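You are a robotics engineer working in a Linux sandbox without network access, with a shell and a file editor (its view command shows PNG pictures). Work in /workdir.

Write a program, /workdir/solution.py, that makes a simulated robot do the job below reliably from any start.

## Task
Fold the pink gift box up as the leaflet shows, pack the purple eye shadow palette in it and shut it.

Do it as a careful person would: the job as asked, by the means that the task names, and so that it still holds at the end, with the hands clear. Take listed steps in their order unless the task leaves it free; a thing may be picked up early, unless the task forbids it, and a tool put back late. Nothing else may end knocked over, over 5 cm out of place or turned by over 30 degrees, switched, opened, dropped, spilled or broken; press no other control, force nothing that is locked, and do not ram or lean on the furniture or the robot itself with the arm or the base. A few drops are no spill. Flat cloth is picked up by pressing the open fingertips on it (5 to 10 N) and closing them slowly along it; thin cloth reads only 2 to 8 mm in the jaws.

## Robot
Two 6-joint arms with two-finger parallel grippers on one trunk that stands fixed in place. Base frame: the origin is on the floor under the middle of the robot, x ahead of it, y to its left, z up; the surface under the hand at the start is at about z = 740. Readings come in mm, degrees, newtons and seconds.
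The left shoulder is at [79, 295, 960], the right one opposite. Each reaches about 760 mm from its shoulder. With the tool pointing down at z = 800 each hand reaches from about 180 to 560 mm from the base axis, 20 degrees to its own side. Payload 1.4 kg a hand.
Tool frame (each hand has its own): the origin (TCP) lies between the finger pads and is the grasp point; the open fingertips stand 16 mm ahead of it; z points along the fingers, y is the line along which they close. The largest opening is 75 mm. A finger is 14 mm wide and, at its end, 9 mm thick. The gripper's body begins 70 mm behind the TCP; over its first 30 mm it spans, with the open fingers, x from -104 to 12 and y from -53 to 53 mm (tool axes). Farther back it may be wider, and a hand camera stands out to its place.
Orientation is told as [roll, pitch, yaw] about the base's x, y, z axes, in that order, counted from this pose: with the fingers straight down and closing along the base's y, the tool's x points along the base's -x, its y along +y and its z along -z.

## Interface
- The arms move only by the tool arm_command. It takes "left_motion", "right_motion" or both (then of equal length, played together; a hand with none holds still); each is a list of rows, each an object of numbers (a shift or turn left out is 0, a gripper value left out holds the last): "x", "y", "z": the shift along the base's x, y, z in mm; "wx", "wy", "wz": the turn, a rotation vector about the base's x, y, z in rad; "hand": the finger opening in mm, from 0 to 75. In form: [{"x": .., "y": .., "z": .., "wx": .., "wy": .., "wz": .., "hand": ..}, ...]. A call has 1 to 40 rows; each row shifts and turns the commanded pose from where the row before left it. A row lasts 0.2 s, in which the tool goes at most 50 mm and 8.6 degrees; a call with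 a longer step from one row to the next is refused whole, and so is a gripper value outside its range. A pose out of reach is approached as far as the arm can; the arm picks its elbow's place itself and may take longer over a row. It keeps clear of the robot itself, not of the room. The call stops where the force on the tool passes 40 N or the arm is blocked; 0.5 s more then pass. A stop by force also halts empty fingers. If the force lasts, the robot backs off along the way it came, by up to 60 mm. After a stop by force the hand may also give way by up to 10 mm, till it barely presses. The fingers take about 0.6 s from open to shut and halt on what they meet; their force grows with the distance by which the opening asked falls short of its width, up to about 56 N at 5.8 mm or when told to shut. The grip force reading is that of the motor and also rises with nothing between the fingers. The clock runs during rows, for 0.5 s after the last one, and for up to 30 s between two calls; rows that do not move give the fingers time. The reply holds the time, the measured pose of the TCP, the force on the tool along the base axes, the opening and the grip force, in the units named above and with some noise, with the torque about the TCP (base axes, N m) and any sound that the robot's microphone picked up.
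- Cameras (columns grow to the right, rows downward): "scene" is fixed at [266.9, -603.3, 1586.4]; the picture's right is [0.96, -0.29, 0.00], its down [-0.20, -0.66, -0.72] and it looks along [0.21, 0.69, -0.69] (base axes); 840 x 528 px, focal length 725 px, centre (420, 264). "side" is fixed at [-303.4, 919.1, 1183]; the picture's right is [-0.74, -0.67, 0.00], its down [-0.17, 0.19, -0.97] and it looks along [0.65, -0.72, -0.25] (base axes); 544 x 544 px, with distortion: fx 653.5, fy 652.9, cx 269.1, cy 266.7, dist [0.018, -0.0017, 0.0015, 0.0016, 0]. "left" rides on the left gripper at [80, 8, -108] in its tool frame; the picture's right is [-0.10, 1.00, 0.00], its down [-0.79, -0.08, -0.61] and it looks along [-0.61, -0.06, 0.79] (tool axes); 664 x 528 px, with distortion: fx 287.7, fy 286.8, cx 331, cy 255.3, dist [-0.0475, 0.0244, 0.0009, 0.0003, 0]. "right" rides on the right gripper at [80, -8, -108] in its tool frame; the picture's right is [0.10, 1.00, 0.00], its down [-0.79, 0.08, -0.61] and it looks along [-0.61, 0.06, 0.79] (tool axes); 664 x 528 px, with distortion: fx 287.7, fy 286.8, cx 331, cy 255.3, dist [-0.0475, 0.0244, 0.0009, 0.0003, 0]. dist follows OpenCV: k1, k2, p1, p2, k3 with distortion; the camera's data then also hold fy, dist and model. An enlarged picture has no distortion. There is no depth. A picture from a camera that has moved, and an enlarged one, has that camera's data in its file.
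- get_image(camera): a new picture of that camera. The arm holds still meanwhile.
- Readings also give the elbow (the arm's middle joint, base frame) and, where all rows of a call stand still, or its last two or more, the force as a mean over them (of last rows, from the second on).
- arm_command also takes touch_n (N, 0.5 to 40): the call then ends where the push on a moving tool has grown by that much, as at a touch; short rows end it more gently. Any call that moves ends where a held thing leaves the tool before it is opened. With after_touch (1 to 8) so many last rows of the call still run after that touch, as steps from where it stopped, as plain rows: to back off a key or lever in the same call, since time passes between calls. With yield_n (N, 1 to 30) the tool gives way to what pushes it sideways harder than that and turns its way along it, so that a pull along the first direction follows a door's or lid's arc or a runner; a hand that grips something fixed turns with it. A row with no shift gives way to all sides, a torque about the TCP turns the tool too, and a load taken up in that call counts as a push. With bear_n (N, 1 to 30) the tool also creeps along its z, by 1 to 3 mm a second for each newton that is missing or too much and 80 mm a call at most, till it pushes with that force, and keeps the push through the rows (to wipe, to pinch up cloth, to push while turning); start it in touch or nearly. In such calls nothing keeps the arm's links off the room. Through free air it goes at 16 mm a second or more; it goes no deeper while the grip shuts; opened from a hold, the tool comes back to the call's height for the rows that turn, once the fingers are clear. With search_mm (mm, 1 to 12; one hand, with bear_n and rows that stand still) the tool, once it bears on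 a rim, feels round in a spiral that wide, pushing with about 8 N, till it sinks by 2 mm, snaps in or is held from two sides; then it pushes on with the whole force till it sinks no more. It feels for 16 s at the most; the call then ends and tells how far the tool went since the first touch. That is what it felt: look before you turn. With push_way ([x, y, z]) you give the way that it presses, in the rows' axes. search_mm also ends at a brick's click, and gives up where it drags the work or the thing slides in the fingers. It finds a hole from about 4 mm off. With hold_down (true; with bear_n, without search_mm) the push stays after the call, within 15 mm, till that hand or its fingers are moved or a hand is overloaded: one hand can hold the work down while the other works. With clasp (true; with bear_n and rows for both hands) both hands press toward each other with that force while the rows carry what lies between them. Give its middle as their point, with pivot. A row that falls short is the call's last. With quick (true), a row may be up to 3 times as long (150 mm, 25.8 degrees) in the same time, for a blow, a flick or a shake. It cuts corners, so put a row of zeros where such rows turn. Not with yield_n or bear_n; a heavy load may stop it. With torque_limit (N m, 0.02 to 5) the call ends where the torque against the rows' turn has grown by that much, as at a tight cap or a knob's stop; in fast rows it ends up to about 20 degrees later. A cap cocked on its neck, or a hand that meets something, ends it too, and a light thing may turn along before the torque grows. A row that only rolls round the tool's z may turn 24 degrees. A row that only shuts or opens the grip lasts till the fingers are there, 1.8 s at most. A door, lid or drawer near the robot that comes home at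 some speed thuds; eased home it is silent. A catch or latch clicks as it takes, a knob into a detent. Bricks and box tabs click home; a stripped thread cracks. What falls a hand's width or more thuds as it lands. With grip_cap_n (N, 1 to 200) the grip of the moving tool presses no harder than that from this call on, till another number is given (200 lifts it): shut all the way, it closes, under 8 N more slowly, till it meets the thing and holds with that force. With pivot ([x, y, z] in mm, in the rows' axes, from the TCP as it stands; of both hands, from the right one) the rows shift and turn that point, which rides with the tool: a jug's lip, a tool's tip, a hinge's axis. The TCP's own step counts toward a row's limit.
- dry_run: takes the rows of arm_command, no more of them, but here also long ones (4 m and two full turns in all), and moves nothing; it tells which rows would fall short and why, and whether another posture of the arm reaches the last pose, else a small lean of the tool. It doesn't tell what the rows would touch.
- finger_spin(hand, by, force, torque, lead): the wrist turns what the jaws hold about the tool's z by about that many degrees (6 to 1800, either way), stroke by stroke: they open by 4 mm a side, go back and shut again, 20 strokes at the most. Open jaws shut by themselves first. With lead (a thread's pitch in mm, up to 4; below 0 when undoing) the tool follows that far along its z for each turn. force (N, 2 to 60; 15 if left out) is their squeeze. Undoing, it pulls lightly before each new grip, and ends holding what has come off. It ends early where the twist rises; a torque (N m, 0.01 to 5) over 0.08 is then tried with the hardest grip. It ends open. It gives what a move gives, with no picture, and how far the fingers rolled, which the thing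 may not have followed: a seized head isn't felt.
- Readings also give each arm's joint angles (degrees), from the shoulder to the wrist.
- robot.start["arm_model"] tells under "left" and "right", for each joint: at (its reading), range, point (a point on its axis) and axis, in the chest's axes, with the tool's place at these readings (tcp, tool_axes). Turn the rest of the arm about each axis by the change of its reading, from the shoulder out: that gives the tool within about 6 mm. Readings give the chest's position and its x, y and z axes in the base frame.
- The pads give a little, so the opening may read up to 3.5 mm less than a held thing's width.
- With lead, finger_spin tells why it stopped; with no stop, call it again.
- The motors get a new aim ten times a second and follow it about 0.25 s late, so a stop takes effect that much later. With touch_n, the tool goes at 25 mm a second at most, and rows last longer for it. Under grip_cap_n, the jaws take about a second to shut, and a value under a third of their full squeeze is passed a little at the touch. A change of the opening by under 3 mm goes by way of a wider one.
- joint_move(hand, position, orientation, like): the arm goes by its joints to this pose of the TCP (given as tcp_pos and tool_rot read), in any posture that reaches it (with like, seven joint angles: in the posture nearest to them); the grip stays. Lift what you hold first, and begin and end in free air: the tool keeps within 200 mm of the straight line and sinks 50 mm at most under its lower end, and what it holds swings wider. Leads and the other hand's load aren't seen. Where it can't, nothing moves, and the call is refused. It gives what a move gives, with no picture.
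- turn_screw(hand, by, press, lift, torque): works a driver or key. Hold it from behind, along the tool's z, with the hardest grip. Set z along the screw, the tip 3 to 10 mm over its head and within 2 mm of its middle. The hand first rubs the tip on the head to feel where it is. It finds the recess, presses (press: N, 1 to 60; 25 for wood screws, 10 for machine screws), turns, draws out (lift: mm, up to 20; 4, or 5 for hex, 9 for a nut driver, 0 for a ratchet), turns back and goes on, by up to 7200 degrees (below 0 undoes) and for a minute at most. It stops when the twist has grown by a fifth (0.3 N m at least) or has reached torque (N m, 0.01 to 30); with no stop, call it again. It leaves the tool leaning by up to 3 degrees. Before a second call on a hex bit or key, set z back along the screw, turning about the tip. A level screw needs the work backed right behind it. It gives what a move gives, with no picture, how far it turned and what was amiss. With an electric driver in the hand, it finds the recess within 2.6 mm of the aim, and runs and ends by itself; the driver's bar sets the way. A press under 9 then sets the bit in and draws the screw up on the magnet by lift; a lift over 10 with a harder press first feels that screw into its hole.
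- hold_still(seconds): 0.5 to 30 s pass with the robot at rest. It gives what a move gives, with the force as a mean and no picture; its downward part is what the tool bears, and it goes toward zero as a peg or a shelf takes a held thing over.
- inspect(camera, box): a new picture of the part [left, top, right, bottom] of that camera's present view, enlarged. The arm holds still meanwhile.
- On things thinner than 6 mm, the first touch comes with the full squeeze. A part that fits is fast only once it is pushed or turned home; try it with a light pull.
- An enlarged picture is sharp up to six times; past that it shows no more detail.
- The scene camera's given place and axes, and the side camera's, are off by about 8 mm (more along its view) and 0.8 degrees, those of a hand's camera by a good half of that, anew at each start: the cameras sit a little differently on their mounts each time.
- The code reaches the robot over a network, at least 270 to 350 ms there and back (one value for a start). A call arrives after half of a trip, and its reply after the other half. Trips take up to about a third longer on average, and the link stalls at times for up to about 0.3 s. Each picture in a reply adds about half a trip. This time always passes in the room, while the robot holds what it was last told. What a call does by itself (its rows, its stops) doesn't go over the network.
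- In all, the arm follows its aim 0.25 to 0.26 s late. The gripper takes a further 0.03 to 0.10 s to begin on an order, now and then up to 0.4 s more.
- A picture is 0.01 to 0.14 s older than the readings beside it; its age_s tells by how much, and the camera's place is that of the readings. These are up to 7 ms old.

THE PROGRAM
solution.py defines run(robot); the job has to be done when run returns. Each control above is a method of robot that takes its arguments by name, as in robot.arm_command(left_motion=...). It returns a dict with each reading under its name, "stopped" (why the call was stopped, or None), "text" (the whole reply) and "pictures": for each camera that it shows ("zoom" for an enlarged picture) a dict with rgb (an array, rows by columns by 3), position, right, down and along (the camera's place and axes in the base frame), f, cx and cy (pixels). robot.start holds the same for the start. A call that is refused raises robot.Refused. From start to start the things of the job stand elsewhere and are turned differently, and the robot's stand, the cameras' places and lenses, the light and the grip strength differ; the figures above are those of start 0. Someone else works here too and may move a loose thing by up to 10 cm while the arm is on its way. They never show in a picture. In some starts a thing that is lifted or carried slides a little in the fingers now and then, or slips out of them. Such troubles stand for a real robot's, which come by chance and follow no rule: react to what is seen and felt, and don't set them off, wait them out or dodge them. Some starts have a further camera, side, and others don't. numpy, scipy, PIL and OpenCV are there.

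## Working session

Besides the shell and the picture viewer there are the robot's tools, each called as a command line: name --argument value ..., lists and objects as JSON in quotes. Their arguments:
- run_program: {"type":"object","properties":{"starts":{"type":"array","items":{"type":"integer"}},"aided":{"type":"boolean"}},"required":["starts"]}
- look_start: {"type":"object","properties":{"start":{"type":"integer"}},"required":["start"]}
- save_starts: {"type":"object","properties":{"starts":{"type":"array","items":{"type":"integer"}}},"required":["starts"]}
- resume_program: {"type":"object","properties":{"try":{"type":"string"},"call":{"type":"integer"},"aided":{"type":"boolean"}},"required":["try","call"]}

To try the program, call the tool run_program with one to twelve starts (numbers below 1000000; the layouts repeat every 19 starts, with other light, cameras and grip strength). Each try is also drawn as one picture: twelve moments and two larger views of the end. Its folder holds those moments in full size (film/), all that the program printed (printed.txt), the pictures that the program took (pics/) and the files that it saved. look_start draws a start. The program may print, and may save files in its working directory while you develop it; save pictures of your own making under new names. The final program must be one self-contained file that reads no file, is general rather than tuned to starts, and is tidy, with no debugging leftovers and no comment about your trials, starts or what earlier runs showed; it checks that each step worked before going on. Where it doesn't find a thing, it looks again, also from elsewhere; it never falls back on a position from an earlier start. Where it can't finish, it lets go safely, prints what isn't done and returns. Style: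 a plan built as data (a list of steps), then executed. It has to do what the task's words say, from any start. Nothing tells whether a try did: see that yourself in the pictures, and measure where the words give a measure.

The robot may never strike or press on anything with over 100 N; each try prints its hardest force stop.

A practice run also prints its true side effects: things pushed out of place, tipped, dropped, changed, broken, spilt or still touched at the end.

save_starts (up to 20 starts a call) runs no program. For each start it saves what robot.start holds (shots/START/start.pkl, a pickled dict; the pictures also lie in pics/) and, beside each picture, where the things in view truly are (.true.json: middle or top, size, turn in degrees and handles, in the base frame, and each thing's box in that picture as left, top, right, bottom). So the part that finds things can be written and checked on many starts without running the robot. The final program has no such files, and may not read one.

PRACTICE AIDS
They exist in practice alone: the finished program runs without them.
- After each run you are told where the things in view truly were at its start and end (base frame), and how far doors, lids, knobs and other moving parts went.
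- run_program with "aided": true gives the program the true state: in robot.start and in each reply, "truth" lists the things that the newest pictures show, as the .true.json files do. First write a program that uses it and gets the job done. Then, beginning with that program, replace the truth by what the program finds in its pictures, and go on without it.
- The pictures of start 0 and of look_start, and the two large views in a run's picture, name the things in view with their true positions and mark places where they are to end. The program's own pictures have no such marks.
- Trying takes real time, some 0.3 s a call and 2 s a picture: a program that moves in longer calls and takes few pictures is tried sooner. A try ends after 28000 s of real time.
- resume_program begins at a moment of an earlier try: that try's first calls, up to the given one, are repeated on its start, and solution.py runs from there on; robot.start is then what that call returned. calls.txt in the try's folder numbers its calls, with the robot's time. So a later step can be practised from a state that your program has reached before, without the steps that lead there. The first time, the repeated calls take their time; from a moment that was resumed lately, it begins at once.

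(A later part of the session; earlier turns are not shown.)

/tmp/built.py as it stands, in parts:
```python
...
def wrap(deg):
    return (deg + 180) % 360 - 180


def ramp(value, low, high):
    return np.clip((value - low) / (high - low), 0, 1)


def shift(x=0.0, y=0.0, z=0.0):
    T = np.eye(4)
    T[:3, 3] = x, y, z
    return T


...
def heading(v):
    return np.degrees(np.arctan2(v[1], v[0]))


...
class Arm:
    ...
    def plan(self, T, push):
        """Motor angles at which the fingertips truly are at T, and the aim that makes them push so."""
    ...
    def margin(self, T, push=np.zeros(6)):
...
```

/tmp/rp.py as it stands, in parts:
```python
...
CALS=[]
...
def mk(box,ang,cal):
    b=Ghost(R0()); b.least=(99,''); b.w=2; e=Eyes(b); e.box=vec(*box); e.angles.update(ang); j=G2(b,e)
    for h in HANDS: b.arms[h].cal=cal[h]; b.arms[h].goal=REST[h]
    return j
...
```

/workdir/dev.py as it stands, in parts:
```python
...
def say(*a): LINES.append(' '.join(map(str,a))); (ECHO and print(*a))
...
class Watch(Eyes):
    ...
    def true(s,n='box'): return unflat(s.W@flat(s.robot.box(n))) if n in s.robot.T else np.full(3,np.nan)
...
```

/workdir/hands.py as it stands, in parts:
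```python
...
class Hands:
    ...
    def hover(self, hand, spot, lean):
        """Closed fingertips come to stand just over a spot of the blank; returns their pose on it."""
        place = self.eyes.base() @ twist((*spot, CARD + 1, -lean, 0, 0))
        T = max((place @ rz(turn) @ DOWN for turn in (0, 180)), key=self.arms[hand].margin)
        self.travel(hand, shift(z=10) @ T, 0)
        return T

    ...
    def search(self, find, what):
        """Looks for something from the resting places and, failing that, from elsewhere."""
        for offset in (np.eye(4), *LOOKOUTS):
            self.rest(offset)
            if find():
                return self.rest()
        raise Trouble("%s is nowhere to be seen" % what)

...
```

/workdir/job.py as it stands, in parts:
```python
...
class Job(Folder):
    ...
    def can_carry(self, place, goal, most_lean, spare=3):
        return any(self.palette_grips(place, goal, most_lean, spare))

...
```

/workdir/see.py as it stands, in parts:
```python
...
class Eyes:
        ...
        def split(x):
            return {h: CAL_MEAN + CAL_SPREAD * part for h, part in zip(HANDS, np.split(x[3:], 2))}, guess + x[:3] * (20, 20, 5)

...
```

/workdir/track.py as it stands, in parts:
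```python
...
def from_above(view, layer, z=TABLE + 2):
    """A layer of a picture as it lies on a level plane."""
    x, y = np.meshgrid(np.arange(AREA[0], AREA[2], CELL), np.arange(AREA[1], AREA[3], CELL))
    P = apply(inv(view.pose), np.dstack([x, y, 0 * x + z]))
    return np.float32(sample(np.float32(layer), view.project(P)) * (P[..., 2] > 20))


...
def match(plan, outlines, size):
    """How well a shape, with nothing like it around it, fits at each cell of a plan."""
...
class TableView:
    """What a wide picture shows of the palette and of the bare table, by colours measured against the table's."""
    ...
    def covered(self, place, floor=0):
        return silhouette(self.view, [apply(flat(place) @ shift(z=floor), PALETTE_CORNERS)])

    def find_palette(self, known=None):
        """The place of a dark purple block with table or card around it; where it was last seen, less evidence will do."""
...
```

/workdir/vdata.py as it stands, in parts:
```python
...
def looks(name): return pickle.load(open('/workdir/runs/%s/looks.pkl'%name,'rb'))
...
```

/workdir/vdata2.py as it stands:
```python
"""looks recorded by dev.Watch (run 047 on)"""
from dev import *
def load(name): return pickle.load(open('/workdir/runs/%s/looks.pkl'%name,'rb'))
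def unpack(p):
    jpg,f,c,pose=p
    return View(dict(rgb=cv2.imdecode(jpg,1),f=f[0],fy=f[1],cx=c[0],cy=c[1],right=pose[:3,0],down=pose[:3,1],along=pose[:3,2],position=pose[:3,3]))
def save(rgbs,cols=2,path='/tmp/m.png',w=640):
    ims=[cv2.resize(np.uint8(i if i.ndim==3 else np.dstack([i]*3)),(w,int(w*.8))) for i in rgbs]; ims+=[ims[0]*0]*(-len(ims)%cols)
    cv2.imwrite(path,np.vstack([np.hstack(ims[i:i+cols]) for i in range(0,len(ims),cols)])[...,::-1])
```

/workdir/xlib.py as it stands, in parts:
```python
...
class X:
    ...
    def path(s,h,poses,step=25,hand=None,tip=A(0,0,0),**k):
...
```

```bash
cd /workdir; cat > /tmp/coll.py <<'E'
import sys; sys.path.insert(0,'/workdir')
from vdata2 import *
import glob,os
out=[]
for d in sorted(glob.glob('/workdir/runs/0[45]*_start*')):
    if not os.path.exists(d+'/looks.pkl') or int(os.path.basename(d)[:3])<47: continue
    try: L=pickle.load(open(d+'/looks.pkl','rb'))
    except Exception as e: print(d,e); continue
    for i,l in enumerate(L):
        if l['kind']=='right' and np.isfinite(l['palette']).all() and l['views'][0][3][2,3]<1000:
            out.append((os.path.basename(d),i,l))
pickle.dump(out,open('/tmp/hover.pkl','wb')); print(len(out))
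E
python /tmp/coll.py; cat > /tmp/hp.py <<'E'
import sys; sys.path.insert(0,'/workdir')
from vdata2 import *
def variant(v,lo,hi):
    t=TableView(v)
    wood=t.ground&(v.pink<0)
    plans = [from_above(v, layer) for layer in (v.magenta, v.warmth, v.light, v.peak)]
    (left, right), (low, high) = (np.reshape(WORKPLACE, (2, 2)) - AREA[:2]).T // CELL
    magenta, warmth, light, peak = (plan[low:high, left:right] for plan in plans)
    table = (magenta < 0.1) & (warmth > 0.05) & (peak > 70)
    w=v.warmth-np.median(warmth[table])
    t.purple=t.purple*ramp(w,lo,hi); t.shadow=t.shadow|((v.pink>0)&(w>lo-0.02))
    return t
for n,i,l in pickle.load(open('/tmp/hover.pkl','rb')):
    v=unpack(l['views'][0]); row=[]
    for t in (TableView(v),variant(v,-.02,-.1),variant(v,-.04,-.12)):
        p=t.find_palette(l['palette']); ins=t.covered(l['palette'])>0
        d=None if p is None else p-l['palette']
        row.append('%-18s %.2f'%('None' if p is None else '%4.1f %4.1f %4.1f'%(d[0],d[1],wrap(2*d[2])/2),t.purple[ins].mean()))
    print(n,i,'in' if np.linalg.norm((l['palette']-l['box'])[:2])<60 else '  ',' | '.join(row))
E
OMP_NUM_THREADS=1 python /tmp/hp.py
```

```text
131
047_start38 11     2.0  4.8 -0.1     0.67 |  2.0  7.8 -0.6     0.58 |  2.0  7.8 -1.1     0.56
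047_start38 52     8.1  9.1  0.9     0.62 |  8.1  9.1  0.9     0.55 |  9.1 10.1  0.4     0.53
047_start39 8    -1.7  0.7  1.6     0.83 |  6.3  0.7 -0.9     0.66 |  7.3  0.7 -1.4     0.61
047_start39 11     2.3  0.7 -0.9     0.81 |  7.3  1.7 -1.4     0.62 | 12.3  3.7  0.6     0.58
047_start39 14     2.3  1.7  0.6     0.80 |  4.3  1.7  0.1     0.62 | 12.3  3.7  0.6     0.57
047_start39 17     1.3  0.7 -0.4     0.82 |  4.3  0.7 -1.4     0.64 | 11.3  2.7  0.1     0.59
047_start39 20    -2.7 -0.3  0.1     0.81 |  6.3  0.7 -0.9     0.66 |  7.3  0.7 -0.9     0.61
047_start39 23     2.3 -1.3  0.1     0.80 | 11.3  0.7  0.6     0.62 | 11.3  1.7  2.1     0.57
047_start40 8     1.9  2.9 -0.2     0.59 |  0.9  4.9  0.8     0.50 |  0.9  4.9  0.8     0.48
047_start40 53     5.7 -0.0  0.8     0.74 |  5.7 -0.0  0.3     0.69 |  6.7 -0.0  0.8     0.66
047_start42 48    -2.0  2.2 -0.2     0.65 | -4.0  4.2  0.8     0.57 | -4.0  4.2  0.3     0.54
047_start42 51     1.0 -1.7 -0.7     0.68 | -3.0  2.3 -1.2     0.58 | -4.0  3.3 -1.2     0.55
047_start42 52    -1.0  0.3 -0.2     0.70 | -2.0  1.3 -0.7     0.59 | -2.0  1.3 -0.7     0.57
047_start44 6     1.3  0.1 -0.3     0.48 |  1.3  0.1  0.2     0.47 |  1.3  0.1  0.2     0.47
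047_start44 50     2.9 -0.3 -0.8     0.71 |  2.9  0.7 -0.8     0.63 |  2.9  0.7 -0.8     0.61
047_start47 9     4.2  3.2  0.5     0.69 |  5.2  3.2 -0.0     0.66 |  5.2  4.2  0.5     0.64
047_start47 46     3.5  4.9 -0.0     0.71 |  3.5  4.9 -0.0     0.63 |  3.5  5.9  0.5     0.61
047_start50 46     1.9 -1.4  0.8     0.77 |  7.9 -3.4  0.3     0.65 |  7.9 -3.4  0.3     0.62
047_start50 49     1.8 -0.5  0.3     0.75 |  7.8 -0.5  1.3     0.65 |  8.8 -0.5  1.3     0.63
047_start54 8     5.4  4.7  1.2     0.72 |  5.4  4.7  0.7     0.68 |  5.4  4.7  0.7     0.66
047_start54 45     4.9  5.8  0.7     0.72 |  4.9  6.8  0.7     0.67 |  4.9  6.8  0.7     0.64
050_start58 12    -1.7  0.7  1.7     0.83 |  7.3  0.7 -0.3     0.65 |  8.3  0.7 -0.3     0.61
050_start58 13     1.3 -3.3 -0.3     0.78 |  8.3 -3.3 -2.3     0.60 | 12.3 -1.3 -0.3     0.55
050_start58 52     2.3 -1.5 -0.3     0.70 |  3.3 -1.5  0.7     0.63 |  3.3 -1.5  0.7     0.60
050_start58 53     4.3 -3.5 -0.3     0.64 |  5.3 -4.5  0.2     0.58 |  5.3 -4.5  0.2     0.55
050_start60 6     1.0 -0.7  0.2     0.73 | -3.0  2.3  0.2     0.60 | -3.0  2.3  0.2     0.57
050_start60 9    -0.9  0.3  0.2     0.74 | -2.9  2.3 -0.3     0.61 | -2.9  2.3 -0.3     0.58
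050_start60 47     4.0 -0.8 -0.3     0.71 |  4.0 -0.8 -0.3     0.67 |  4.0 -0.8 -0.3     0.65
050_start62 6    -1.4  1.9 -0.7     0.71 | -0.4  1.9 -0.7     0.64 | -0.4  1.9 -0.7     0.62
050_start62 50     1.6  0.6 -0.2     0.74 |  1.6  0.6 -0.2     0.67 |  2.6  0.6 -0.2     0.65
050_start64 6     1.7  0.9 -0.2     0.80 |  2.7  0.9 -0.2     0.68 |  7.7 -0.1 -0.2     0.64
050_start64 45     3.5  8.5  0.8     0.68 |  6.5 13.5  0.3     0.59 |  6.5 13.5  0.3     0.56
050_start65 8     2.5  2.3  0.9     0.75 |  2.5  2.3  0.9     0.70 |  2.5  2.3  0.9     0.68
050_start65 9     6.2  0.7 -0.1     0.72 | 10.2  0.7 -0.1     0.62 | 11.2  0.7 -0.1     0.60
050_start65 10    10.2  0.7 -0.1     0.69 | 11.2  0.7 -0.1     0.62 | 11.2  0.7 -0.1     0.60
050_start67 11     3.5  1.8  0.1     0.74 |  4.5  0.8 -0.4     0.61 |  5.5  0.8  0.1     0.57
050_start67 12     5.5 -1.2  0.6     0.71 |  6.5 -2.2 -0.4     0.59 |  7.5 -2.2  0.6     0.54
050_start67 49     2.5 -2.3  0.1     0.75 |  2.5 -3.3 -0.9     0.66 |  2.5 -3.3 -0.9     0.61
050_start67 50     3.5  3.7 -0.4     0.66 |  3.5  3.7  0.1     0.53 |  3.5  3.7  0.1     0.51
050_start68 42     3.8 -0.3 -0.2     0.75 |  4.8 -0.3 -0.2     0.68 |  4.8 -0.3 -0.2     0.65
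050_start70 8     5.5  0.5  0.2     0.67 |  5.5  0.5  0.2     0.64 |  5.5  0.5  0.2     0.62
050_start70 9     6.5 -0.5  0.7     0.66 |  6.5 -0.5  0.7     0.63 |  6.5 -0.5  0.7     0.61
050_start70 47     1.7  4.7  0.7     0.69 |  1.7  7.7  0.2     0.56 |  1.7  7.7  0.2     0.53
050_start71 9    -2.0 -0.6  1.4     0.82 | -1.0 -1.6  0.4     0.72 | -1.0 -1.6  0.4     0.66
050_start71 10    -2.0 -2.6 -0.6     0.75 |  1.0 -3.6 -0.6     0.68 |  1.0 -3.6 -0.6     0.65
050_start71 54     0.7  4.1 -0.1     0.76 |  1.7  5.1 -1.1     0.68 |  1.7  5.1 -1.1     0.65
050_start72 6     2.9 -1.5 -0.4     0.75 |  2.9 -1.5 -0.4     0.71 |  2.9 -1.5  0.1     0.69
050_start72 7     1.9 -2.5 -0.9     0.75 |  2.9 -2.5 -0.9     0.71 |  2.9 -2.5 -0.9     0.69
050_start72 45    -1.8 -2.7  0.1     0.72 | -1.8 -2.7  0.1     0.66 | -1.8 -2.7  0.1     0.64
050_start72 46     0.2 -3.7 -0.4     0.75 |  0.2 -2.7  0.6     0.69 |  0.2 -2.7  0.6     0.67
050_start74 8     4.4  2.1  0.2     0.77 |  4.4  2.1  0.2     0.70 |  4.4  2.1  0.2     0.67
050_start74 9     4.4  0.1 -0.3     0.72 |  4.4  0.1 -0.3     0.66 |  4.4  0.1 -0.3     0.65
050_start74 48     4.2  0.1  0.2     0.75 |  5.2  0.1  0.2     0.70 |  5.2  1.1  0.7     0.68
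050_start75 45    -0.1  1.0 -0.9     0.72 | -1.1  3.0 -0.4     0.64 | -1.1  3.0 -0.4     0.62
054_start103 10     2.3  3.9  0.1     0.76 | 12.3  5.9  2.6     0.58 | 12.3  3.9 -0.4     0.54
054_start103 50     2.4  4.7 -0.4     0.71 |  2.4  7.7  0.6     0.58 |  2.4  7.7  0.6     0.55
054_start103 53 in None               0.01 | None               0.00 | None               0.00
054_start108 6     6.1  0.5  0.3     0.64 |  7.1  0.5  0.3     0.62 |  7.1  0.5  0.3     0.60
054_start108 7     6.1 -0.5  0.3     0.64 |  6.1 -0.5  0.3     0.62 |  6.1 -0.5  0.3     0.61
054_start108 44     3.5  4.0  0.3     0.66 |  2.5  5.0  0.8     0.55 |  2.5  5.0  0.8     0.52
054_start108 47 in None               0.00 | None               0.00 | None               0.00
054_start114 14     1.4  5.3 -0.3     0.61 |  1.4  6.3 -0.8     0.51 |  1.4  6.3 -0.8     0.48
054_start116 8     2.1  2.7  0.4     0.67 |  2.1  2.7  0.4     0.59 |  2.1  2.7  0.4     0.57
054_start116 46     3.8  1.4  0.4     0.75 |  3.8  1.4  0.4     0.70 |  4.8  1.4  0.4     0.67
054_start116 49 in None               0.00 | None               0.00 | None               0.00
054_start116 52 in None               0.00 | None               0.00 | None               0.00
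054_start117 38    -3.4  2.8 -0.2     0.70 | -4.4  3.8 -0.2     0.61 | -4.4  3.8  0.3     0.59
054_start117 41 in None               0.00 | None               0.00 | None               0.00
054_start117 44 in None               0.01 | None               0.00 | None               0.00
054_start118 41     0.8  3.1  0.2     0.66 | -0.2  4.1  0.7     0.58 | -1.2  5.1  0.7     0.56
054_start118 44 in None               0.01 | None               0.00 | None               0.00
054_start118 47 in None               0.07 | None               0.01 | None               0.01
054_start119 6    -1.6  0.8 -0.6     0.75 | -1.6  0.8 -0.6     0.69 | -1.6  0.8 -0.6     0.66
054_start119 42     0.5  0.7  0.4     0.76 |  0.5  0.7  0.4     0.70 |  0.5  0.7  0.4     0.67
054_start119 45 in None               0.00 | None               0.00 | None               0.00
054_start119 48 in None               0.00 | None               0.00 | None               0.00
054_start120 6     0.6  0.8  0.9     0.45 |  0.6  0.8  0.9     0.45 |  0.6  0.8  0.9     0.45
054_start120 46     1.8  4.1 -0.1     0.66 |  1.8  5.1 -0.1     0.56 |  1.8  5.1 -0.1     0.54
054_start120 49 in None               0.02 | None               0.00 | None               0.00
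055_start121 6     1.9  1.2  0.3     0.77 |  7.9 -0.8 -0.2     0.65 |  7.9 -0.8 -0.2     0.62
055_start121 7     5.7  5.5 -0.2     0.72 |  6.7  6.5 -0.2     0.62 |  6.7  6.5 -0.2     0.60
055_start121 45     2.7  5.5  0.8     0.71 |  4.7  5.5  0.3     0.64 |  4.7  5.5 -0.2     0.61
055_start121 48 in None               0.73 |  5.0  2.8  0.3     0.64 |  5.0  2.8  0.3     0.62
055_start121 51 in None               0.76 |  3.0  2.8  1.3     0.68 |  4.0  2.8  1.3     0.65
055_start121 54 in None               0.73 |  5.0  2.8  0.3     0.64 |  5.0  2.8  0.3     0.61
055_start121 57 in None               0.76 |  3.0  1.8  0.8     0.69 |  3.0  1.8  0.3     0.66
055_start121 60 in None               0.76 |  3.0  1.8  0.3     0.68 |  4.0  2.8  1.3     0.65
055_start123 12     3.5  3.7  0.3     0.70 |  5.5  4.7 -0.2     0.65 |  5.5  4.7 -0.2     0.63
055_start123 13     6.6  7.1  0.3     0.67 |  5.6  6.1  0.3     0.58 |  5.6  6.1  0.3     0.56
055_start123 54     5.6  7.1  0.3     0.66 |  6.6  9.1  0.8     0.58 |  6.6 10.1  0.8     0.56
055_start123 59 in None               0.78 |  5.0  1.3  0.3     0.68 |  5.0  1.3  0.3     0.65
055_start123 64 in None               0.77 |  5.0  2.3  0.3     0.66 |  5.0  2.3  0.3     0.64
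055_start123 69 in None               0.75 |  5.0  3.3  0.3     0.64 |  6.0  3.3  0.3     0.62
055_start123 74 in None               0.78 |  4.0  2.3  0.3     0.67 |  5.0  2.3  0.8     0.64
055_start123 79 in None               0.78 |  4.0  2.3  0.3     0.67 |  4.0  2.3  0.3     0.64
055_start124 6     0.3 -0.7  0.8     0.77 |  1.3 -0.7  0.8     0.65 |  3.3 -1.7  1.3     0.60
055_start124 7     0.3 -2.6 -0.7     0.77 |  1.3 -3.6 -0.2     0.67 |  2.3 -3.6  0.8     0.62
055_start124 45    -1.7  0.4  0.8     0.61 | -1.7  1.4 -0.2     0.50 | -2.7  1.4  0.8     0.48
055_start124 48 in None               0.97 |  1.2  1.2 -0.2     0.91 |  2.2  1.2 -0.2     0.90
055_start124 51 in None               0.98 |  3.2  1.2  0.8     0.91 |  3.2  1.2  0.8     0.89
055_start124 54 in None               0.97 |  0.2  1.2 -0.2     0.92 |  1.2  1.2 -0.2     0.90
055_start124 57 in None               0.97 |  1.2  1.2  0.3     0.91 |  1.2  1.2  0.3     0.90
055_start124 60 in None               0.96 |  2.2  2.2  0.8     0.90 |  2.2  2.2  0.8     0.89
055_start125 47     4.5 -0.8 -0.5     0.76 |  4.5 -0.8 -0.5     0.69 |  4.5 -0.8 -0.5     0.66
055_start125 52 in  0.4  0.2 -0.0     0.76 |  0.4  1.2  0.5     0.69 |  0.4  1.2  0.5     0.67
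055_start125 53 in None               0.77 | -1.6  1.2 -0.0     0.70 | -1.6  1.2 -0.0     0.68
055_start125 58 in  0.4  1.2  0.5     0.77 | -0.6  1.2 -0.0     0.70 |  0.4  2.2  1.0     0.67
055_start125 59 in None               0.78 | -0.6  1.2 -0.0     0.70 |  0.4  1.2 -0.5     0.67
055_start125 64 in  0.4  1.2 -0.0     0.76 |  0.4  2.2  1.0     0.68 |  0.4  2.2  0.5     0.66
055_start125 65 in None               0.79 | -1.6  0.2 -0.0     0.71 | -1.6  0.2 -0.0     0.68
055_start125 70 in  0.4  1.2 -0.0     0.76 |  0.4  2.2 -0.0     0.68 |  0.4  2.2 -0.0     0.65
055_start125 71 in None               0.77 | -1.6  0.2 -0.0     0.69 | -1.6  0.2 -0.5     0.67
055_start125 76 in  0.4  1.2 -0.5     0.76 |  0.4  3.2  1.0     0.67 |  0.4  3.2  1.0     0.64
055_start125 77 in None               0.77 | -0.6 -0.8 -0.0     0.70 |  0.4 -0.8 -0.0     0.68
055_start126 45     2.0  0.2 -0.1     0.78 |  8.0 -1.8 -0.6     0.68 |  9.0 -1.8 -0.1     0.65
055_start126 48     4.1  0.4  0.4     0.72 |  4.1  0.4  0.4     0.70 |  4.1  0.4 -0.1     0.68
055_start128 12     3.0 -0.9  0.3     0.76 |  6.0 -1.9  0.3     0.68 |  6.0 -1.9  0.3     0.65
055_start128 13     4.3  6.3  1.8     0.72 |  4.3  6.3  1.3     0.64 |  5.3  7.3  0.8     0.61
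055_start128 51     4.3  7.3  0.8     0.71 |  4.3  7.3  0.8     0.64 |  5.3  8.3  0.3     0.61
055_start128 56 in None               0.77 |  3.8  3.9  1.3     0.67 |  3.8  3.9  1.3     0.64
055_start128 61 in None               0.75 |  4.8  2.9  0.3     0.66 |  4.8  2.9  0.3     0.64
055_start128 66 in None               0.78 |  3.8  1.9  0.3     0.68 |  4.8  1.9  0.3     0.66
055_start128 71 in None               0.78 |  2.8  2.9  0.8     0.68 |  3.8  2.9  0.8     0.65
055_start128 76 in None               0.77 |  5.8  2.9 -0.2     0.65 |  5.8  2.9 -0.2     0.62
055_start129 6     3.5 -2.0 -0.3     0.76 |  3.5 -2.0 -0.3     0.70 |  3.5 -2.0 -0.3     0.67
055_start129 7     0.7 -2.7  0.7     0.75 |  0.7 -3.7  0.7     0.68 |  1.7 -3.7  1.2     0.65
055_start129 45    -4.4 -0.1  8.2     0.63 | -1.4 -8.1  7.7     0.51 | -0.4 -9.1  8.2     0.47
055_start131 12     2.0  0.2  0.1     0.76 |  3.0  1.2  0.6     0.69 |  3.0  1.2  0.6     0.66
055_start131 13     2.7 -2.0 -0.4     0.75 |  2.7 -2.0 -0.4     0.66 |  3.7 -2.0 -1.4     0.63
055_start131 49     2.7 -1.0 -0.4     0.77 |  3.7 -0.0  0.1     0.69 |  3.7 -0.0  0.1     0.66
055_start131 50 in None               0.82 |  2.7  0.8  0.1     0.71 |  3.7  0.8  0.1     0.67
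```

```bash
cd /workdir; cat > /tmp/mv.py <<'E'
import sys; sys.path.insert(0,'/workdir')
from vdata2 import *
import glob,os,re
n=0
for d in sorted(glob.glob('/workdir/runs/0[45]*_start*')):
    if not os.path.exists(d+'/say.txt') or int(os.path.basename(d)[:3])<46: continue
    n+=1; out=[]
    for l in open(d+'/say.txt'):
        m=re.match(r'(\d+) palette \[(.*)\]',l)
        if m:
            v=np.array(m[2].split(),float)
            if np.hypot(*v[:2])>28: out.append('pal@%s %s'%(m[1],v))
        m=re.search(r'FIT (\d+)',l)
        if 'BLANK' in l: out.append(l.split('BLANK')[1].split('err')[0].strip())
        m=re.match(r'(\d+) park \[(.*)\] (.*)',l)
        if m: out.append('PARK %s %.0f'%(m[2],float(m[3])))
    print(os.path.basename(d),' | '.join(out))
E
python /tmp/mv.py
```

```text
046_start19 PARK 530. -80.  60. 34
046_start20 PARK  570. -100.  140. 34
046_start22 
046_start24 PARK  360. -200.  100. 32 | PARK  360. -200.  100. 32
046_start25 PARK  410. -170.    0. 31
046_start26 PARK 520. -60.  60. 17
046_start27 PARK 530. -80.  60. 33
046_start34 PARK  520. -100.   80. 30
047_start38 [501. 191. 115.] | [419. 170. 120.] | [399. 170. 120.] | PARK 530. -70.  60. 34
047_start39 [468.  83.  -5.] | [392.  95.   5.] | [364.  99.   5.] | PARK 550. -90. 100. 41 | PARK 550. -90. 100. 41 | PARK 550. -90. 100. 41 | PARK 550. -90. 100. 42 | PARK 550. -90. 100. 42 | PARK 560. -90. 140. 35
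047_start40 [506.  53. -30.] | [388.  85. -15.] | [348.  97. -15.] | PARK  410. -170.    0. 36
047_start42 [506.  -3.  30.] | [406.  81.  30.] | [378. 105.  30.]
047_start44 [324. 187.   0.] | [340. 119.  -5.] | PARK  510. -140.   80. 32
047_start47 [428. 132. -80.] | [331. 128. -85.] | PARK 530. -80.  60. 36
047_start50 [527. 144.  75.] | [423. 132.  75.] | [407. 132.  75.]
047_start54 [ 390.  209. -130.] | [ 338.  189. -130.] | PARK 520. -80.  60. 28
048_start44 
049_start44 
050_start58 [464.  95.   0.] | [388.  95.   5.] | [360.  99.   5.] | PARK 550. -90. 100. 40
050_start60 [270. 133. -30.] | [310. 115. -35.] | PARK  330. -180.    0. 35 | PARK  330. -180.    0. 35
050_start62 [369.  50.  40.] | [377.  94.  40.] | PARK  330. -190.    0. 38
050_start64 [379. 188. -95.] | [ 324.  164. -100.] | PARK 550. -40.  60. 25
050_start65 [ 479.  227. -115.] | [ 351.  191. -115.] | [ 323.  171. -115.] | PARK 530. -80. 100. 28 | pal@90 [-46. -48.  -7.]
050_start67 [511. 154. 160.] | [399. 181. 155.] | [375. 189. 155.] | PARK  570. -160.  120. 42
050_start68 [521.  57.  65.] | [418. 137.  70.]
050_start70 [403. 170. -55.] | [323. 134. -55.] | PARK 520. -90.  80. 28
050_start71 [ 422.   77. -130.] | [ 334.  165. -130.] | PARK  510. -120.   60. 40 | pal@83 [59.  -8.   0.5]
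050_start72 [412. 188.  80.] | [397. 148.  85.] | PARK 540. -80. 100. 34
050_start74 [490. 197. -70.] | [351. 145. -65.] | [323. 125. -65.] | PARK  450. -170.    0. 36
050_start75 [446.  75. 110.] | [368. 144. 100.]
054_start103 [ 509.  223. -120.] | [ 382.  195. -110.] | [ 331.  175. -115.] | PARK 530. -80.  80. 30
054_start108 [407. 154. -55.] | [327. 122. -55.] | PARK 520. -90. 100. 29
054_start114 [509. 199. 115.] | [414. 211. 110.] | [378. 223. 110.] | [390. 175. 110.] | PARK 530. -70.  60. 34
054_start116 [494.  57. -30.] | [385.  94. -20.] | [349. 102. -20.] | PARK  410. -170.    0. 36
054_start117 [282. 113. -30.] | [314. 107. -35.]
054_start118 [518.  -7.  30.] | [410.  91.  35.] | [382. 107.  35.]
054_start119 [397.  18.  40.] | [385.  94.  40.] | PARK  330. -180.    0. 35
054_start120 [328. 167.   0.] | [344. 115.  -5.] | PARK  510. -140.   80. 32
055_start121 [375. 180. -95.] | [ 328.  160. -100.] | PARK 560. -40.  40. 22
055_start123 [428. 128. -80.] | [335. 124. -85.] | [311. 136. -85.] | PARK 530. -80.  60. 36
055_start124 [511. 178. 160.] | [395. 181. 155.] | PARK  570. -160.  120. 58
055_start125 [515.  58.  60.] | [422. 121.  70.] | [398. 129.  70.]
055_start126 [500. 164.  80.] | [417. 144.  85.]
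055_start128 [ 387.   50. -140.] | [ 354.  177. -130.] | [ 342.  185. -130.] | PARK  510. -120.   60. 40
055_start129 [444. 168.  80.] | [404. 144.  80.] | PARK 540. -80. 100. 34 | pal@477 [ 51.  -77.    8.5]
055_start131 [494. 165. -70.] | [349. 128. -75.] | [317. 132. -75.] | PARK  440. -170.    0. 35
```

```bash
cd /workdir; cat ghost.py | head -60; cat /tmp/rp.py | head -30; sed -n 1,60p vis.py
```

```text
"""kinematic rehearsal of the skills (development only)"""
from dev import *
ST=pickle.load(open('/workdir/shots/10/start.pkl','rb'))
class R0:
    start=ST; Refused=Trouble; calls=0
    class T0(dict):
        def __missing__(s,k): return {'now':0}
    T=T0()
    def box(s): return vec(0,0,0)
    def dry_run(s,**k): return dict(text='')
class Ghost(Body):
    def move(s,cap=None,**ways):
        for h,w in ways.items():
            arm=s.arms[h]; _,st=s._rows(arm,s._track(arm,w))
            for T,_,_,want,_ in st:
                m=np.minimum(want-Q_LOW,Q_HIGH-want); k=m.argmin()
                if m[k]<s.least[0]: s.least=(m[k],h[0]+str(k+1))
            arm.goal,arm.push,arm.opening,arm.aim_q,arm.drag=st[-1]; arm.q=arm.plan(arm.goal,arm.push)[0]; arm.width=s.w
        return True
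    def wait(s,t): pass
    def settle(s,*a,**k): pass
class G(Job):
    def travel(s,hand,T,opening=None):
        s.route(hand,T,opening); arm=s.arms[hand]; arm.goal=T; arm.push=np.zeros(6); arm.aim_q=arm.q=arm.plan(T,arm.push)[0]
        if arm.q is None: raise Trouble('x')
def rehearse(act,box,ang,w=56,pal=None,cal=None):
    b=Ghost(R0()); b.least=(99,''); b.w=w; e=Eyes(b); e.box=vec(*box); e.angles=ang; e.palette=pal; j=G(b,e)
    for h in HANDS:
        if cal: b.arms[h].cal=cal[h]
        b.arms[h].goal=REST[h]
    try: act(j)
    except Trouble as x: return -9,str(x)[:9]
    return b.least
def table(name,act,p,ang,xs=(-20,0,20),ys=(-25,0,25),yaws=(-10,0,10),**k):
    print(name,p,'rows y',ys,'groups yaw',yaws,'cols x',xs)
    for dy in ys: print('  ',' | '.join(' '.join('%3.0f%-2s'%(lambda r:(r[0],r[1] if r[0]>-9 else '--'))(rehearse(act,p+vec(dx,dy,dw),ang,**k)) for dx in xs) for dw in yaws))
import sys; sys.path.insert(0,'/workdir')
from ghost import *
import glob
CALS=[]
for f in sorted(glob.glob('/workdir/runs/050_*/states.pkl')+glob.glob('/workdir/runs/047_*/states.pkl')):
    st=pickle.load(open(f,'rb')); a=pickle.loads(st[max(st)])[0]; CALS.append({h:a[h]['cal'] for h in HANDS})
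class G2(G):
    def pinch(s,hand,T,opening): s.used=hand[0]; s.go(hand,Way(T))
def mk(box,ang,cal):
    b=Ghost(R0()); b.least=(99,''); b.w=2; e=Eyes(b); e.box=vec(*box); e.angles.update(ang); j=G2(b,e)
    for h in HANDS: b.arms[h].cal=cal[h]; b.arms[h].goal=REST[h]
    return j
def seq(j,goal):
    out=[]
    for n in range(8):
        if j.at(goal): return True,out
        try: j.repose(goal)
        except Trouble as x: return False,out+[str(x)]
        j.eyes.box[2]=wrap(j.eyes.box[2]); out.append((j.used,*j.eyes.box.round().astype(int).tolist()))
        for h in HANDS: j.arms[h].goal=REST[h]
    return False,out
if __name__=='__main__':
    rs=np.random.RandomState(0); bad=0; ns=[]
    for yaw in range(-180,180,int(sys.argv[1])):
      for k in range(int(sys.argv[2])):
        mid=CENTRE+rs.uniform(-20,20,2); y=yaw+rs.uniform(-5,5); box=np.r_[mid-(rz(y)[:2,:2]@MIDDLE[:2]),y]
        j=mk(box,{},CALS[rs.randint(len(CALS))]); side=j.far_side(); j.eyes.angles[side]=rs.uniform(76,88)
        ok,out=seq(j,FOR_SIDES); ns.append(len(out))
        if not ok or k==0 and len(sys.argv)>3: print(ok,box.round(),side,out)
        bad+=not ok
from core import *

CARD = 3.0
MIDDLE = vec(0, 45, 0)
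LIGHT = vec(-0.15, 0.18, 0.6)


def _panels():
    """Each panel of the blank: its parent, a point and the direction of its crease, and its outline."""
    def whole(*half):
        return list(half) + [(-x, y) for x, y in half[::-1]]
    panels = {
        "base": (None, (0, 0), (1, 0), whole((76.5, -56.6), (76.5, 56.6))),
        "front": ("base", (0, -56.6), (-1, 0), whole((77.8, -99.7), (77.8, -60.5), (76.5, -56.6))),
        "top": ("front", (0, -99.7), (-1, 0), whole((74, -106.3), (74, -99.7))),
        "inner": ("top", (0, -106.3), (-1, 0), whole((70.7, -146.9), (74, -106.3))),
        "back": ("base", (0, 56.6), (1, 0), whole((76.5, 56.6), (76.5, 99.4))),
        "lid": ("back", (0, 99.4), (1, 0), whole((72.3, 99.4), (72.3, 202.5))),
        "flap": ("lid", (0, 202.5), (1, 0), whole((67, 202.5), (55.2, 236.7)))}
    for k, n in ((1, "R"), (-1, "L")):
        def mirror(*outline):
            return [(k * x, y) for x, y in outline][::k]
        panels["side" + n] = "base", (k * 76.5, 0), (0, -k), mirror((76.5, -53.2), (119.5, -53.2), (119.5, 53.2), (76.5, 53.2))
        panels["fear" + n] = "side" + n, (0, -53.2), (-1, 0), mirror((79.7, -108.8), (107.7, -108.8), (118, -89), (118, -53.2), (79.7, -53.2))
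        panels["bear" + n] = "side" + n, (0, 53.2), (1, 0), mirror((79.7, 53.2), (118, 53.2), (118, 83), (107.3, 103.2), (79.7, 103.2))
        panels["wing" + n] = "lid", (k * 72, 0), (0, -k), mirror((72, 105.5), (78, 106.5), (86.3, 112.3), (97, 125), (107, 143.7), (107, 181.8), (72, 195))
        panels["tab" + n] = "inner", (0, 0), (1, 0), mirror((26, -149.9), (58, -149.9), (59.5, -146.9), (24.5, -146.9))
    return panels


PANELS = _panels()
NAMES = list(PANELS)
HINGES = [n for n in NAMES[1:] if not n.startswith("tab")]
OUTLINES = [np.array(PANELS[n][3], float) for n in NAMES]
SLOTS = [np.array([(k * 24, -52), (k * 60.3, -52), (k * 60.3, -47.8), (k * 24, -47.8)]) for k in (1, -1)]
CORNERS = np.array([[(*outline[min(i, len(outline) - 1)], 0, 1) for i in range(7)] for outline in OUTLINES])
CENTRES = np.array([(*outline.mean(0), CARD / 2, 1) for outline in OUTLINES])


def frames(angles):
    """Pose of each panel in the box's frame."""
    F = {None: np.eye(4)}
    for name, (parent, point, axis, _) in PANELS.items():
        F[name], angle = F[parent], angles.get(name, 0)
        if angle:
            T = rx(angle * axis[0]) if axis[0] else ry(angle * axis[1])
            pivot = vec(*point, CARD / 2)
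            T[:3, 3] = pivot - T[:3, :3] @ pivot
            F[name] = F[parent] @ T
    return np.array([F[n] for n in NAMES])


def faces(F):
    """Shifts the panels' poses, given in a camera's frame, to the faces of the card that the camera sees."""
    inside = (F[:, :3, 2] * F[:, :3, 3]).sum(1) < -CARD / 2
    return np.where(inside[:, None, None], F @ shift(z=CARD), F)


def _bounds(outline):
    along = np.roll(outline, -1, 0) - outline
```

```bash
cd /workdir; sed -n 95,343p core.py
```

```text
    return T


def flat(p):
    """Pose on the table from (x, y, heading)."""
    return shift(p[0], p[1], TABLE) @ rz(p[2])


def heading(v):
    return np.degrees(np.arctan2(v[1], v[0]))


DOWN = ry(180)
TIP = shift(z=16)
PRESS = vec(0, 0, -1, 0, 0, 0)
LINKS = (20.0, 264.0, 252.2, 74.0)
ELBOW_BEND = 13.76
WRIST_TO_TIP = shift(44, 0, 166.3) @ TIP
Q_LOW, Q_HIGH = vec(-148, -88, 18, -88, -88, -118), vec(148, 118, 175, 88, 88, 118)
HAND_BALLS = np.array([(-44, 0, -140, 72), (-26, 0, -70, 50)])
STAND = (170, 895)
STIFFNESS = np.radians(vec(80, 80, 80, 10, 10, 10))
STICTION = vec(0.1, 0.3, 0.2, 0.2, 0.15, 0.15)
CAL_MEAN = np.r_[np.zeros(18), 0.05, 0.05, 0.15, 0.5, 0.5, 0.5, 0]
CAL_SPREAD = np.r_[2, 2, 2, 4, 3, 4, 4, 4, 7, .5, .5, .5, 10, 10, 5, 1, 1, .5, .01, .08, .1, .2, .2, .01, 3]


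class Arm:
    def __init__(self, hand, start):
        self.hand, self.sign = hand, (-1 if hand == "left" else 1)
        self.root = shift(60, -300 * self.sign, 960)
        self.cal = CAL_MEAN.copy()
        along, right = vec(-0.609, 0.06 * self.sign, 0.791), vec(0.0975 * self.sign, 0.995, 0)
        along /= np.linalg.norm(along)
        right -= along * (right @ along)
        right /= np.linalg.norm(right)
        self.mount = shift(80, -8 * self.sign, -124)
        self.mount[:3, :3] = np.array([right, np.cross(along, right), along]).T
        self.read(start)
        self.aim_q = self.q.copy()
        self.bias = np.zeros(6)
        self.drag = np.zeros(6)
        self.goal, self.push = self.pose(), np.zeros(6)
        self.opening, self.lost = self.width, False

    def read(self, reply):
        h, j = self.hand, reply[self.hand + "_joint angles"]
        self.q = vec(self.sign * j[0], j[1], j[3], j[4], self.sign * (j[5] - 90), self.sign * j[6])
        r = reply[h + "_tool_rot"]
        q = self.solve(shift(*reply[h + "_tcp_pos"]) @ rz(r[2]) @ ry(r[1]) @ rx(r[0]) @ DOWN @ TIP)
        if q is not None and np.abs(q - self.q).max() < 0.5:
            self.q = (self.q + q) / 2
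        self.width = reply[h + "_grip_width"]

    def resync(self):
        self.aim_q, self.drag = self.q.copy(), np.zeros(6)
        self.goal, self.push, self.opening, self.lost = self.pose(), np.zeros(6), -9, True

    def recalibrate(self, cal):
        q = self.plan(self.goal, self.push)[0]
        self.cal = cal
        self.goal = self.true_pose(q, self.levers(q)[1])

    def chain(self, q):
        steps = (rz(q[0]), shift(LINKS[0]) @ ry(q[1]), shift(z=LINKS[1]) @ ry(q[2] - ELBOW_BEND),
                 shift(z=LINKS[2]) @ ry(q[3] + ELBOW_BEND), shift(z=LINKS[3]) @ rx(q[4]), rz(q[5]), WRIST_TO_TIP)
        frames = [self.root]
        for step in steps:
            frames.append(frames[-1] @ step)
        return np.array(frames[1:])

    def solve(self, T):
        w = (inv(self.root) @ T @ inv(WRIST_TO_TIP))[:3, 3]
        bearing = heading(w)
        M = (rz(-bearing) @ T)[:3, :3]
        pitch = np.arctan2(M[0, 2], M[2, 2]) % (2 * np.pi)
        r, z = np.hypot(w[0], w[1]) - LINKS[0] - LINKS[3] * np.sin(pitch), w[2] - LINKS[3] * np.cos(pitch)
        c = (r * r + z * z - LINKS[1] ** 2 - LINKS[2] ** 2) / (2 * LINKS[1] * LINKS[2])
        if abs(c) > 1:
            return None
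        elbow = np.arccos(c)
        shoulder = np.arctan2(r, z) - np.arctan2(LINKS[2] * np.sin(elbow), LINKS[1] + LINKS[2] * c)
        q = np.degrees(vec(0, shoulder, elbow, pitch - shoulder - elbow, -np.arcsin(M[1, 2]), np.arctan2(M[1, 0], M[1, 1])))
        return q + vec(bearing, 0, ELBOW_BEND, -ELBOW_BEND, 0, 0)

    def levers(self, q):
        """Joint torques (N m) for each newton at the fingertips, and those of the arm's weight."""
        C = self.chain(q)
        P, axes = C[:, :3, 3], C[np.arange(6), :3, [2, 1, 1, 1, 0, 2]]
        centres = np.array([(P[1] + P[2]) / 2, (P[2] + P[3]) / 2, (P[3] + P[4]) / 2, P[4], P[4] + 70 * axes[5]])
        weights = -9.81 * np.triu(np.ones((6, 6)))[:, 1:] * vec(1.2, 1.0, 0.45, 0.4, 0.6)
        arm = (weights[:, :, None] * (centres[None] - P[:6, None])).sum(1)
        return np.c_[np.cross(axes, P[6] - P[:6]), axes] / 1000, (axes[:, 0] * arm[:, 1] - axes[:, 1] * arm[:, 0]) / 1000

    def _slip(self, cal):
        return self.root @ twist(cal[12:18]) @ inv(self.root)

    def true_pose(self, q, torque, cal=None):
        cal = self.cal if cal is None else cal
        return self._slip(cal) @ self.chain(q + cal[:6] + cal[18:24] * torque)[6] @ shift(z=cal[24])

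    def pose(self):
        return self.true_pose(self.q, self.strain())

    def strain(self):
        return self.levers(self.q)[1] - self.load()

    def load(self):
        """Joint torques with which the arm pushes on things."""
        lag = self.aim_q - self.bias - self.q
        return (lag - np.clip(lag, -STICTION, STICTION)) * STIFFNESS

    def camera(self, cal=None):
        cal = self.cal if cal is None else cal
        return shift(z=-cal[24]) @ self.mount @ twist(cal[6:12])

    def plan(self, T, push):
        """Motor angles at which the fingertips truly are at T, and the aim that makes them push so."""
        q = self.solve(inv(self._slip(self.cal)) @ T @ shift(z=-self.cal[24]))
        if q is None:
            return None, None
        J, weight = self.levers(q)
        q = q - self.cal[:6] - self.cal[18:24] * (weight - J @ push)
        return q, q + J @ push / STIFFNESS

    def margin(self, T, push=np.zeros(6)):
        q = self.plan(T, push)[1]
        if q is None:
            return -99
        x, _, z = apply(T, HAND_BALLS[:, :3]).T
        room = np.hypot(np.maximum(x - STAND[0], 0), np.maximum(z - STAND[1], 0)) - HAND_BALLS[:, 3]
        x, _, z = apply(T, self.mount[:3, 3])
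        return min((q - Q_LOW).min(), (Q_HIGH - q).min(), room.min() + 4, max(x - 160, z - 960))

    def row(self, before, after):
        d = gap(self.chain(before)[6] @ inv(TIP), self.chain(after)[6] @ inv(TIP))
        return dict(zip(("x", "y", "z", "wx", "wy", "wz"), map(float, np.r_[d[:3], np.radians(d[3:])])))

    def force(self):
        """Push of the fingertips, from how far the joints lag behind their aim."""
        J = self.levers(self.q)[0][:, :3]
        w = 1 / (STICTION * STIFFNESS + 0.03)
        return np.linalg.lstsq(J * w[:, None], (self.aim_q - self.bias - self.q) * STIFFNESS * w, rcond=None)[0]

    def wrench(self):
        return np.linalg.solve(self.levers(self.q)[0], (self.aim_q - self.bias - self.q) * STIFFNESS)


class Trouble(Exception):
    pass


class Way:
    """A way point of the fingertips."""
    def __init__(self, T, push=(0, 0, 0), opening=None, speed=60, at=None, moment=(0, 0, 0), time=0):
        lever = np.zeros(3) if at is None else at - T[:3, 3]
        self.push = np.array(push, float) if len(push) == 6 else np.r_[push, np.cross(lever, push) + moment]
        self.T, self.opening, self.speed, self.time = T, opening, speed, time


class Body:
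    def __init__(self, robot):
        self.robot = robot
        self.arms = {h: Arm(h, robot.start) for h in HANDS}
        self.reply = robot.start
        self.clicks = 0

    def take(self, reply):
        self.reply = reply
        self.clicks += str(reply.get("heard")).count("click")
        for arm in self.arms.values():
            arm.read(reply)

    def _track(self, arm, ways):
        out, T, push, opening = [], arm.goal, arm.push, None
        for way in ways:
            d = gap(T, way.T)
            n = int(np.ceil(max(1, np.linalg.norm(d[:3]) / (0.2 * way.speed), np.linalg.norm(d[3:]) / min(7, 0.07 * way.speed),
                                np.linalg.norm((way.push - push)[:3]) / 2.5, way.time / 0.2) - 1e-6))
            for u in np.arange(1, n + 1) / n:
                width = way.opening if opening is None or way.opening is None else opening + u * (way.opening - opening)
                out.append((blend(T, way.T, u), push + u * (way.push - push), width))
            T, push, opening = way.T, way.push, way.opening
        return out

    def _rows(self, arm, track):
        rows, states = [], []
        last_q, aim, drag, opening = arm.plan(arm.goal, arm.push)[0], arm.aim_q, arm.drag, arm.opening
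        for T, push, width in track:
            q, want = arm.plan(T, push)
            if q is None or (want < Q_LOW - 2).any() or (want > Q_HIGH - 1).any():
                raise Trouble("the %s arm cannot reach %s" % (arm.hand, T[:3, 3].round()))
            drag = np.clip(drag + (q - last_q), -STICTION, STICTION)
            want = want + drag + arm.bias
            row = arm.row(aim, want)
            if width is not None and (abs(width - opening) >= 3 or (width in (0, 75) and width != opening)):
                row["hand"] = opening = float(np.clip(width, 0, 75))
            rows.append(row)
            states.append((T, push, opening, want, drag))
            last_q, aim = q, want
        return rows, states

    def move(self, cap=None, **ways):
        options = {} if cap is None else {"grip_cap_n": cap}
        tracks = {h: self._track(self.arms[h], w) for h, w in ways.items()}
        n = max(map(len, tracks.values()))
        plans = {h: self._rows(self.arms[h], t + t[-1:] * (n - len(t))) for h, t in tracks.items()}
        for i in range(0, n, 40):
            self.take(self.robot.arm_command(**{h + "_motion": rows[i:i + 40] for h, (rows, _) in plans.items()}, **options))
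            for h, (_, states) in plans.items():
                arm = self.arms[h]
                arm.goal, arm.push, arm.opening, arm.aim_q, arm.drag = states[min(i + 40, n) - 1]
            if self.reply["stopped"] or "short" in self.reply["text"]:
                for h in plans:
                    self.arms[h].resync()
                return False
        return True

    def allows(self, hand, ways):
        """Whether the arm can pass these way points without meeting the robot itself."""
        arm = self.arms[hand]
        aims = [arm.aim_q] + [arm.plan(way.T, way.push)[1] for way in ways]
        if any(q is None for q in aims):
            return False
        return "short" not in self.robot.dry_run(**{hand + "_motion": list(map(arm.row, aims, aims[1:]))[:40]})["text"]

    def wait(self, seconds):
        self.take(self.robot.hold_still(seconds=seconds))

    def free(self, cap=None, **ways):
        """A move that ends in free air, where the readings show what the motors aim at."""
        done = self.move(cap, **ways)
        for h in ways:
            arm = self.arms[h]
            if done and arm.lost:
                arm.aim_q, arm.lost = arm.q + arm.drag + arm.bias, False
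                arm.goal = arm.pose()
        return done

    def settle(self, hand, within=1.0, tries=3):
        """In free air: bring the fingertips to their goal in spite of the joints' friction."""
        arm = self.arms[hand]
        for _ in range(tries):
            if np.linalg.norm(gap(arm.pose(), arm.goal)[:3]) < within:
                break
            miss = arm.plan(arm.goal, arm.push)[0] - arm.q
            keep, arm.bias = arm.bias, arm.bias + miss
            self.move(**{hand: [Way(arm.goal, arm.push)]})
            arm.bias = keep
```

```bash
cd /workdir; cat > /tmp/rm.py <<'E'
import sys; sys.path.insert(0,'/workdir'); sys.path.insert(0,'/tmp')
from rp import *
j=mk(FOR_LID,{},CALS[0])
arm=j.arms['right']
print('cols x 230..690 step 20; count of 9 yaws: to box / in place ; least lean for pressing')
for y in range(60,-341,-40):
    a=''.join(str(sum(j.can_carry(vec(x,y,w),FOR_LID,30) for w in range(0,180,20))) for x in range(210,711,20))
    b=''.join(str(sum(j.can_carry(vec(x,y,w),vec(x,y,w),30) for w in range(0,180,20))) for x in range(210,711,20))
    c=''
    for x in range(210,711,20):
        spot=vec(x,y,TABLE+18); ok=[l for l in (0,12,24,36) if min(arm.margin(shift(z=z)@shift(*spot)@rz(heading(spot-arm.root[:3,3]))@ry(-l)@DOWN) for z in (-15,60))>3]
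        c+=str(ok[0]//12) if ok else '-'
    print('%5d'%y,a,b,c)
print('     ',*[''.join(str(x//100) if x%100==10 else ' ' for x in range(210,711,20))]*3)
import glob,json
for s in range(19):
    try: T=json.load(open('/workdir/shots/%d/pics/000_scene.true.json'%s))
    except Exception as e: print(s,glob.glob('/workdir/shots/%d/*'%s)); continue
    T=T if isinstance(T,list) else T.get('things',T)
    print(s,[(t['name'][:14],[round(v) for v in t.get('centre',t.get('top',[0,0]))[:2]],round(t.get('yaw',0))) for t in T if 'box ' not in t['name']])
E
OMP_NUM_THREADS=1 python /tmp/rm.py
```

```text
cols x 230..690 step 20; count of 9 yaws: to box / in place ; least lean for pressing
   60 05999999999987754300000000 78999999999997764300000000 -0000000011112223333------
   20 05999999999999876530000000 78999999999999876530000000 -00000000001112222333-----
  -20 05999999999999988654000000 78999999999999988654000000 -000000000001111222333----
  -60 04999999999999998765300000 78999999999999998876300000 -0000000000000111222333---
 -100 04999999999999999977530000 79999999999999999977530000 -0000000000000011122233---
 -140 04999999999999999987642000 79999999999999999987642000 -00000000000000011222333--
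 -180 04999999999999999998654000 79999999999999999998754000 -000000000000000111222333-
 -220 04999999999999999998664100 79999999999999999998764100 --00000000000000011222333-
 -260 04999999999999999998764200 79999999999999999998774200 --00000000000000011122333-
 -300 04999999999999999999755300 79999999999999999999775300 --00000000000000011122333-
 -340 04999999999999999998764200 79999999999999999998774200 --00000000000000011122333-
      2    3    4    5    6    7 2    3    4    5    6    7 2    3    4    5    6    7
0 [('pink gift box', [512, 181], 116), ('purple eye sha', [484, -55], 96), ('folded lilac t', [469, -334], -89), ('folded lilac t', [486, -329], -91)]
1 [('pink gift box', [472, 84], -2), ('purple eye sha', [620, -92], -170), ('folded lilac t', [519, -334], -89), ('folded lilac t', [536, -329], -91)]
2 [('pink gift box', [491, 48], -30), ('purple eye sha', [400, -135], -95), ('folded lilac t', [469, -384], -89), ('folded lilac t', [486, -379], -91)]
3 [('pink gift box', [273, 123], -31), ('purple eye sha', [321, -181], 144), ('folded lilac t', [369, -434], -89), ('folded lilac t', [386, -429], -91)]
4 [('pink gift box', [513, 2], 29), ('purple eye sha', [430, -174], 120), ('folded lilac t', [469, -484], -89)]
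5 [('pink gift box', [384, 36], 40), ('purple eye sha', [224, -192], 172)]
6 [('pink gift box', [334, 159], -1), ('purple eye sha', [238, -63], -179)]
7 [('pink gift box', [373, 186], -96), ('purple eye sha', [352, -36], 166), ('folded lilac t', [369, -284], -89)]
8 [('pink gift box', [503, 232], -117), ('purple eye sha', [589, -35], 179), ('folded lilac t', [519, -334], -89), ('folded lilac t', [536, -329], -91)]
9 [('pink gift box', [454, 136], -83), ('purple eye sha', [440, -57], 33), ('folded lilac t', [469, -334], -89), ('folded lilac t', [486, -329], -91)]
10 [('pink gift box', [517, 168], 160), ('purple eye sha', [614, -155], -30), ('folded lilac t', [519, -434], -89), ('folded lilac t', [536, -429], -91), ('white washing ', [575, 540], -180), ('lilac t-shirt', [597, 548], 0)]
11 [('pink gift box', [536, 79], 73), ('purple eye sha', [511, -124], -180), ('folded lilac t', [469, -384], -89), ('folded lilac t', [486, -379], -91)]
12 [('pink gift box', [532, 152], 77), ('purple eye sha', [531, -70], -16), ('folded lilac t', [469, -334], -89), ('folded lilac t', [486, -329], -91)]
13 [('pink gift box', [422, 172], -52), ('purple eye sha', [438, -26], 172), ('folded lilac t', [419, -334], -89), ('folded lilac t', [436, -329], -91)]
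14 [('pink gift box', [420, 82], -128), ('purple eye sha', [325, -142], 160), ('folded lilac t', [419, -384], -89), ('folded lilac t', [436, -379], -91)]
15 [('pink gift box', [429, 185], 82), ('purple eye sha', [258, -57], 150)]
16 [('pink gift box', [382, 210], -126), ('purple eye sha', [445, -50], -145), ('folded lilac t', [419, -334], -89), ('folded lilac t', [436, -329], -91)]
17 [('pink gift box', [513, 175], -70), ('purple eye sha', [409, -126], -148), ('folded lilac t', [519, -384], -89), ('folded lilac t', [536, -379], -91)]
18 [('pink gift box', [462, 74], 104), ('purple eye sha', [426, -235], -69), ('folded lilac t', [369, -484], -89), ('folded lilac t', [386, -479], -91), ('lilac t-shirt', [447, 498], 0), ('white washing ', [425, 490], -180)]
```

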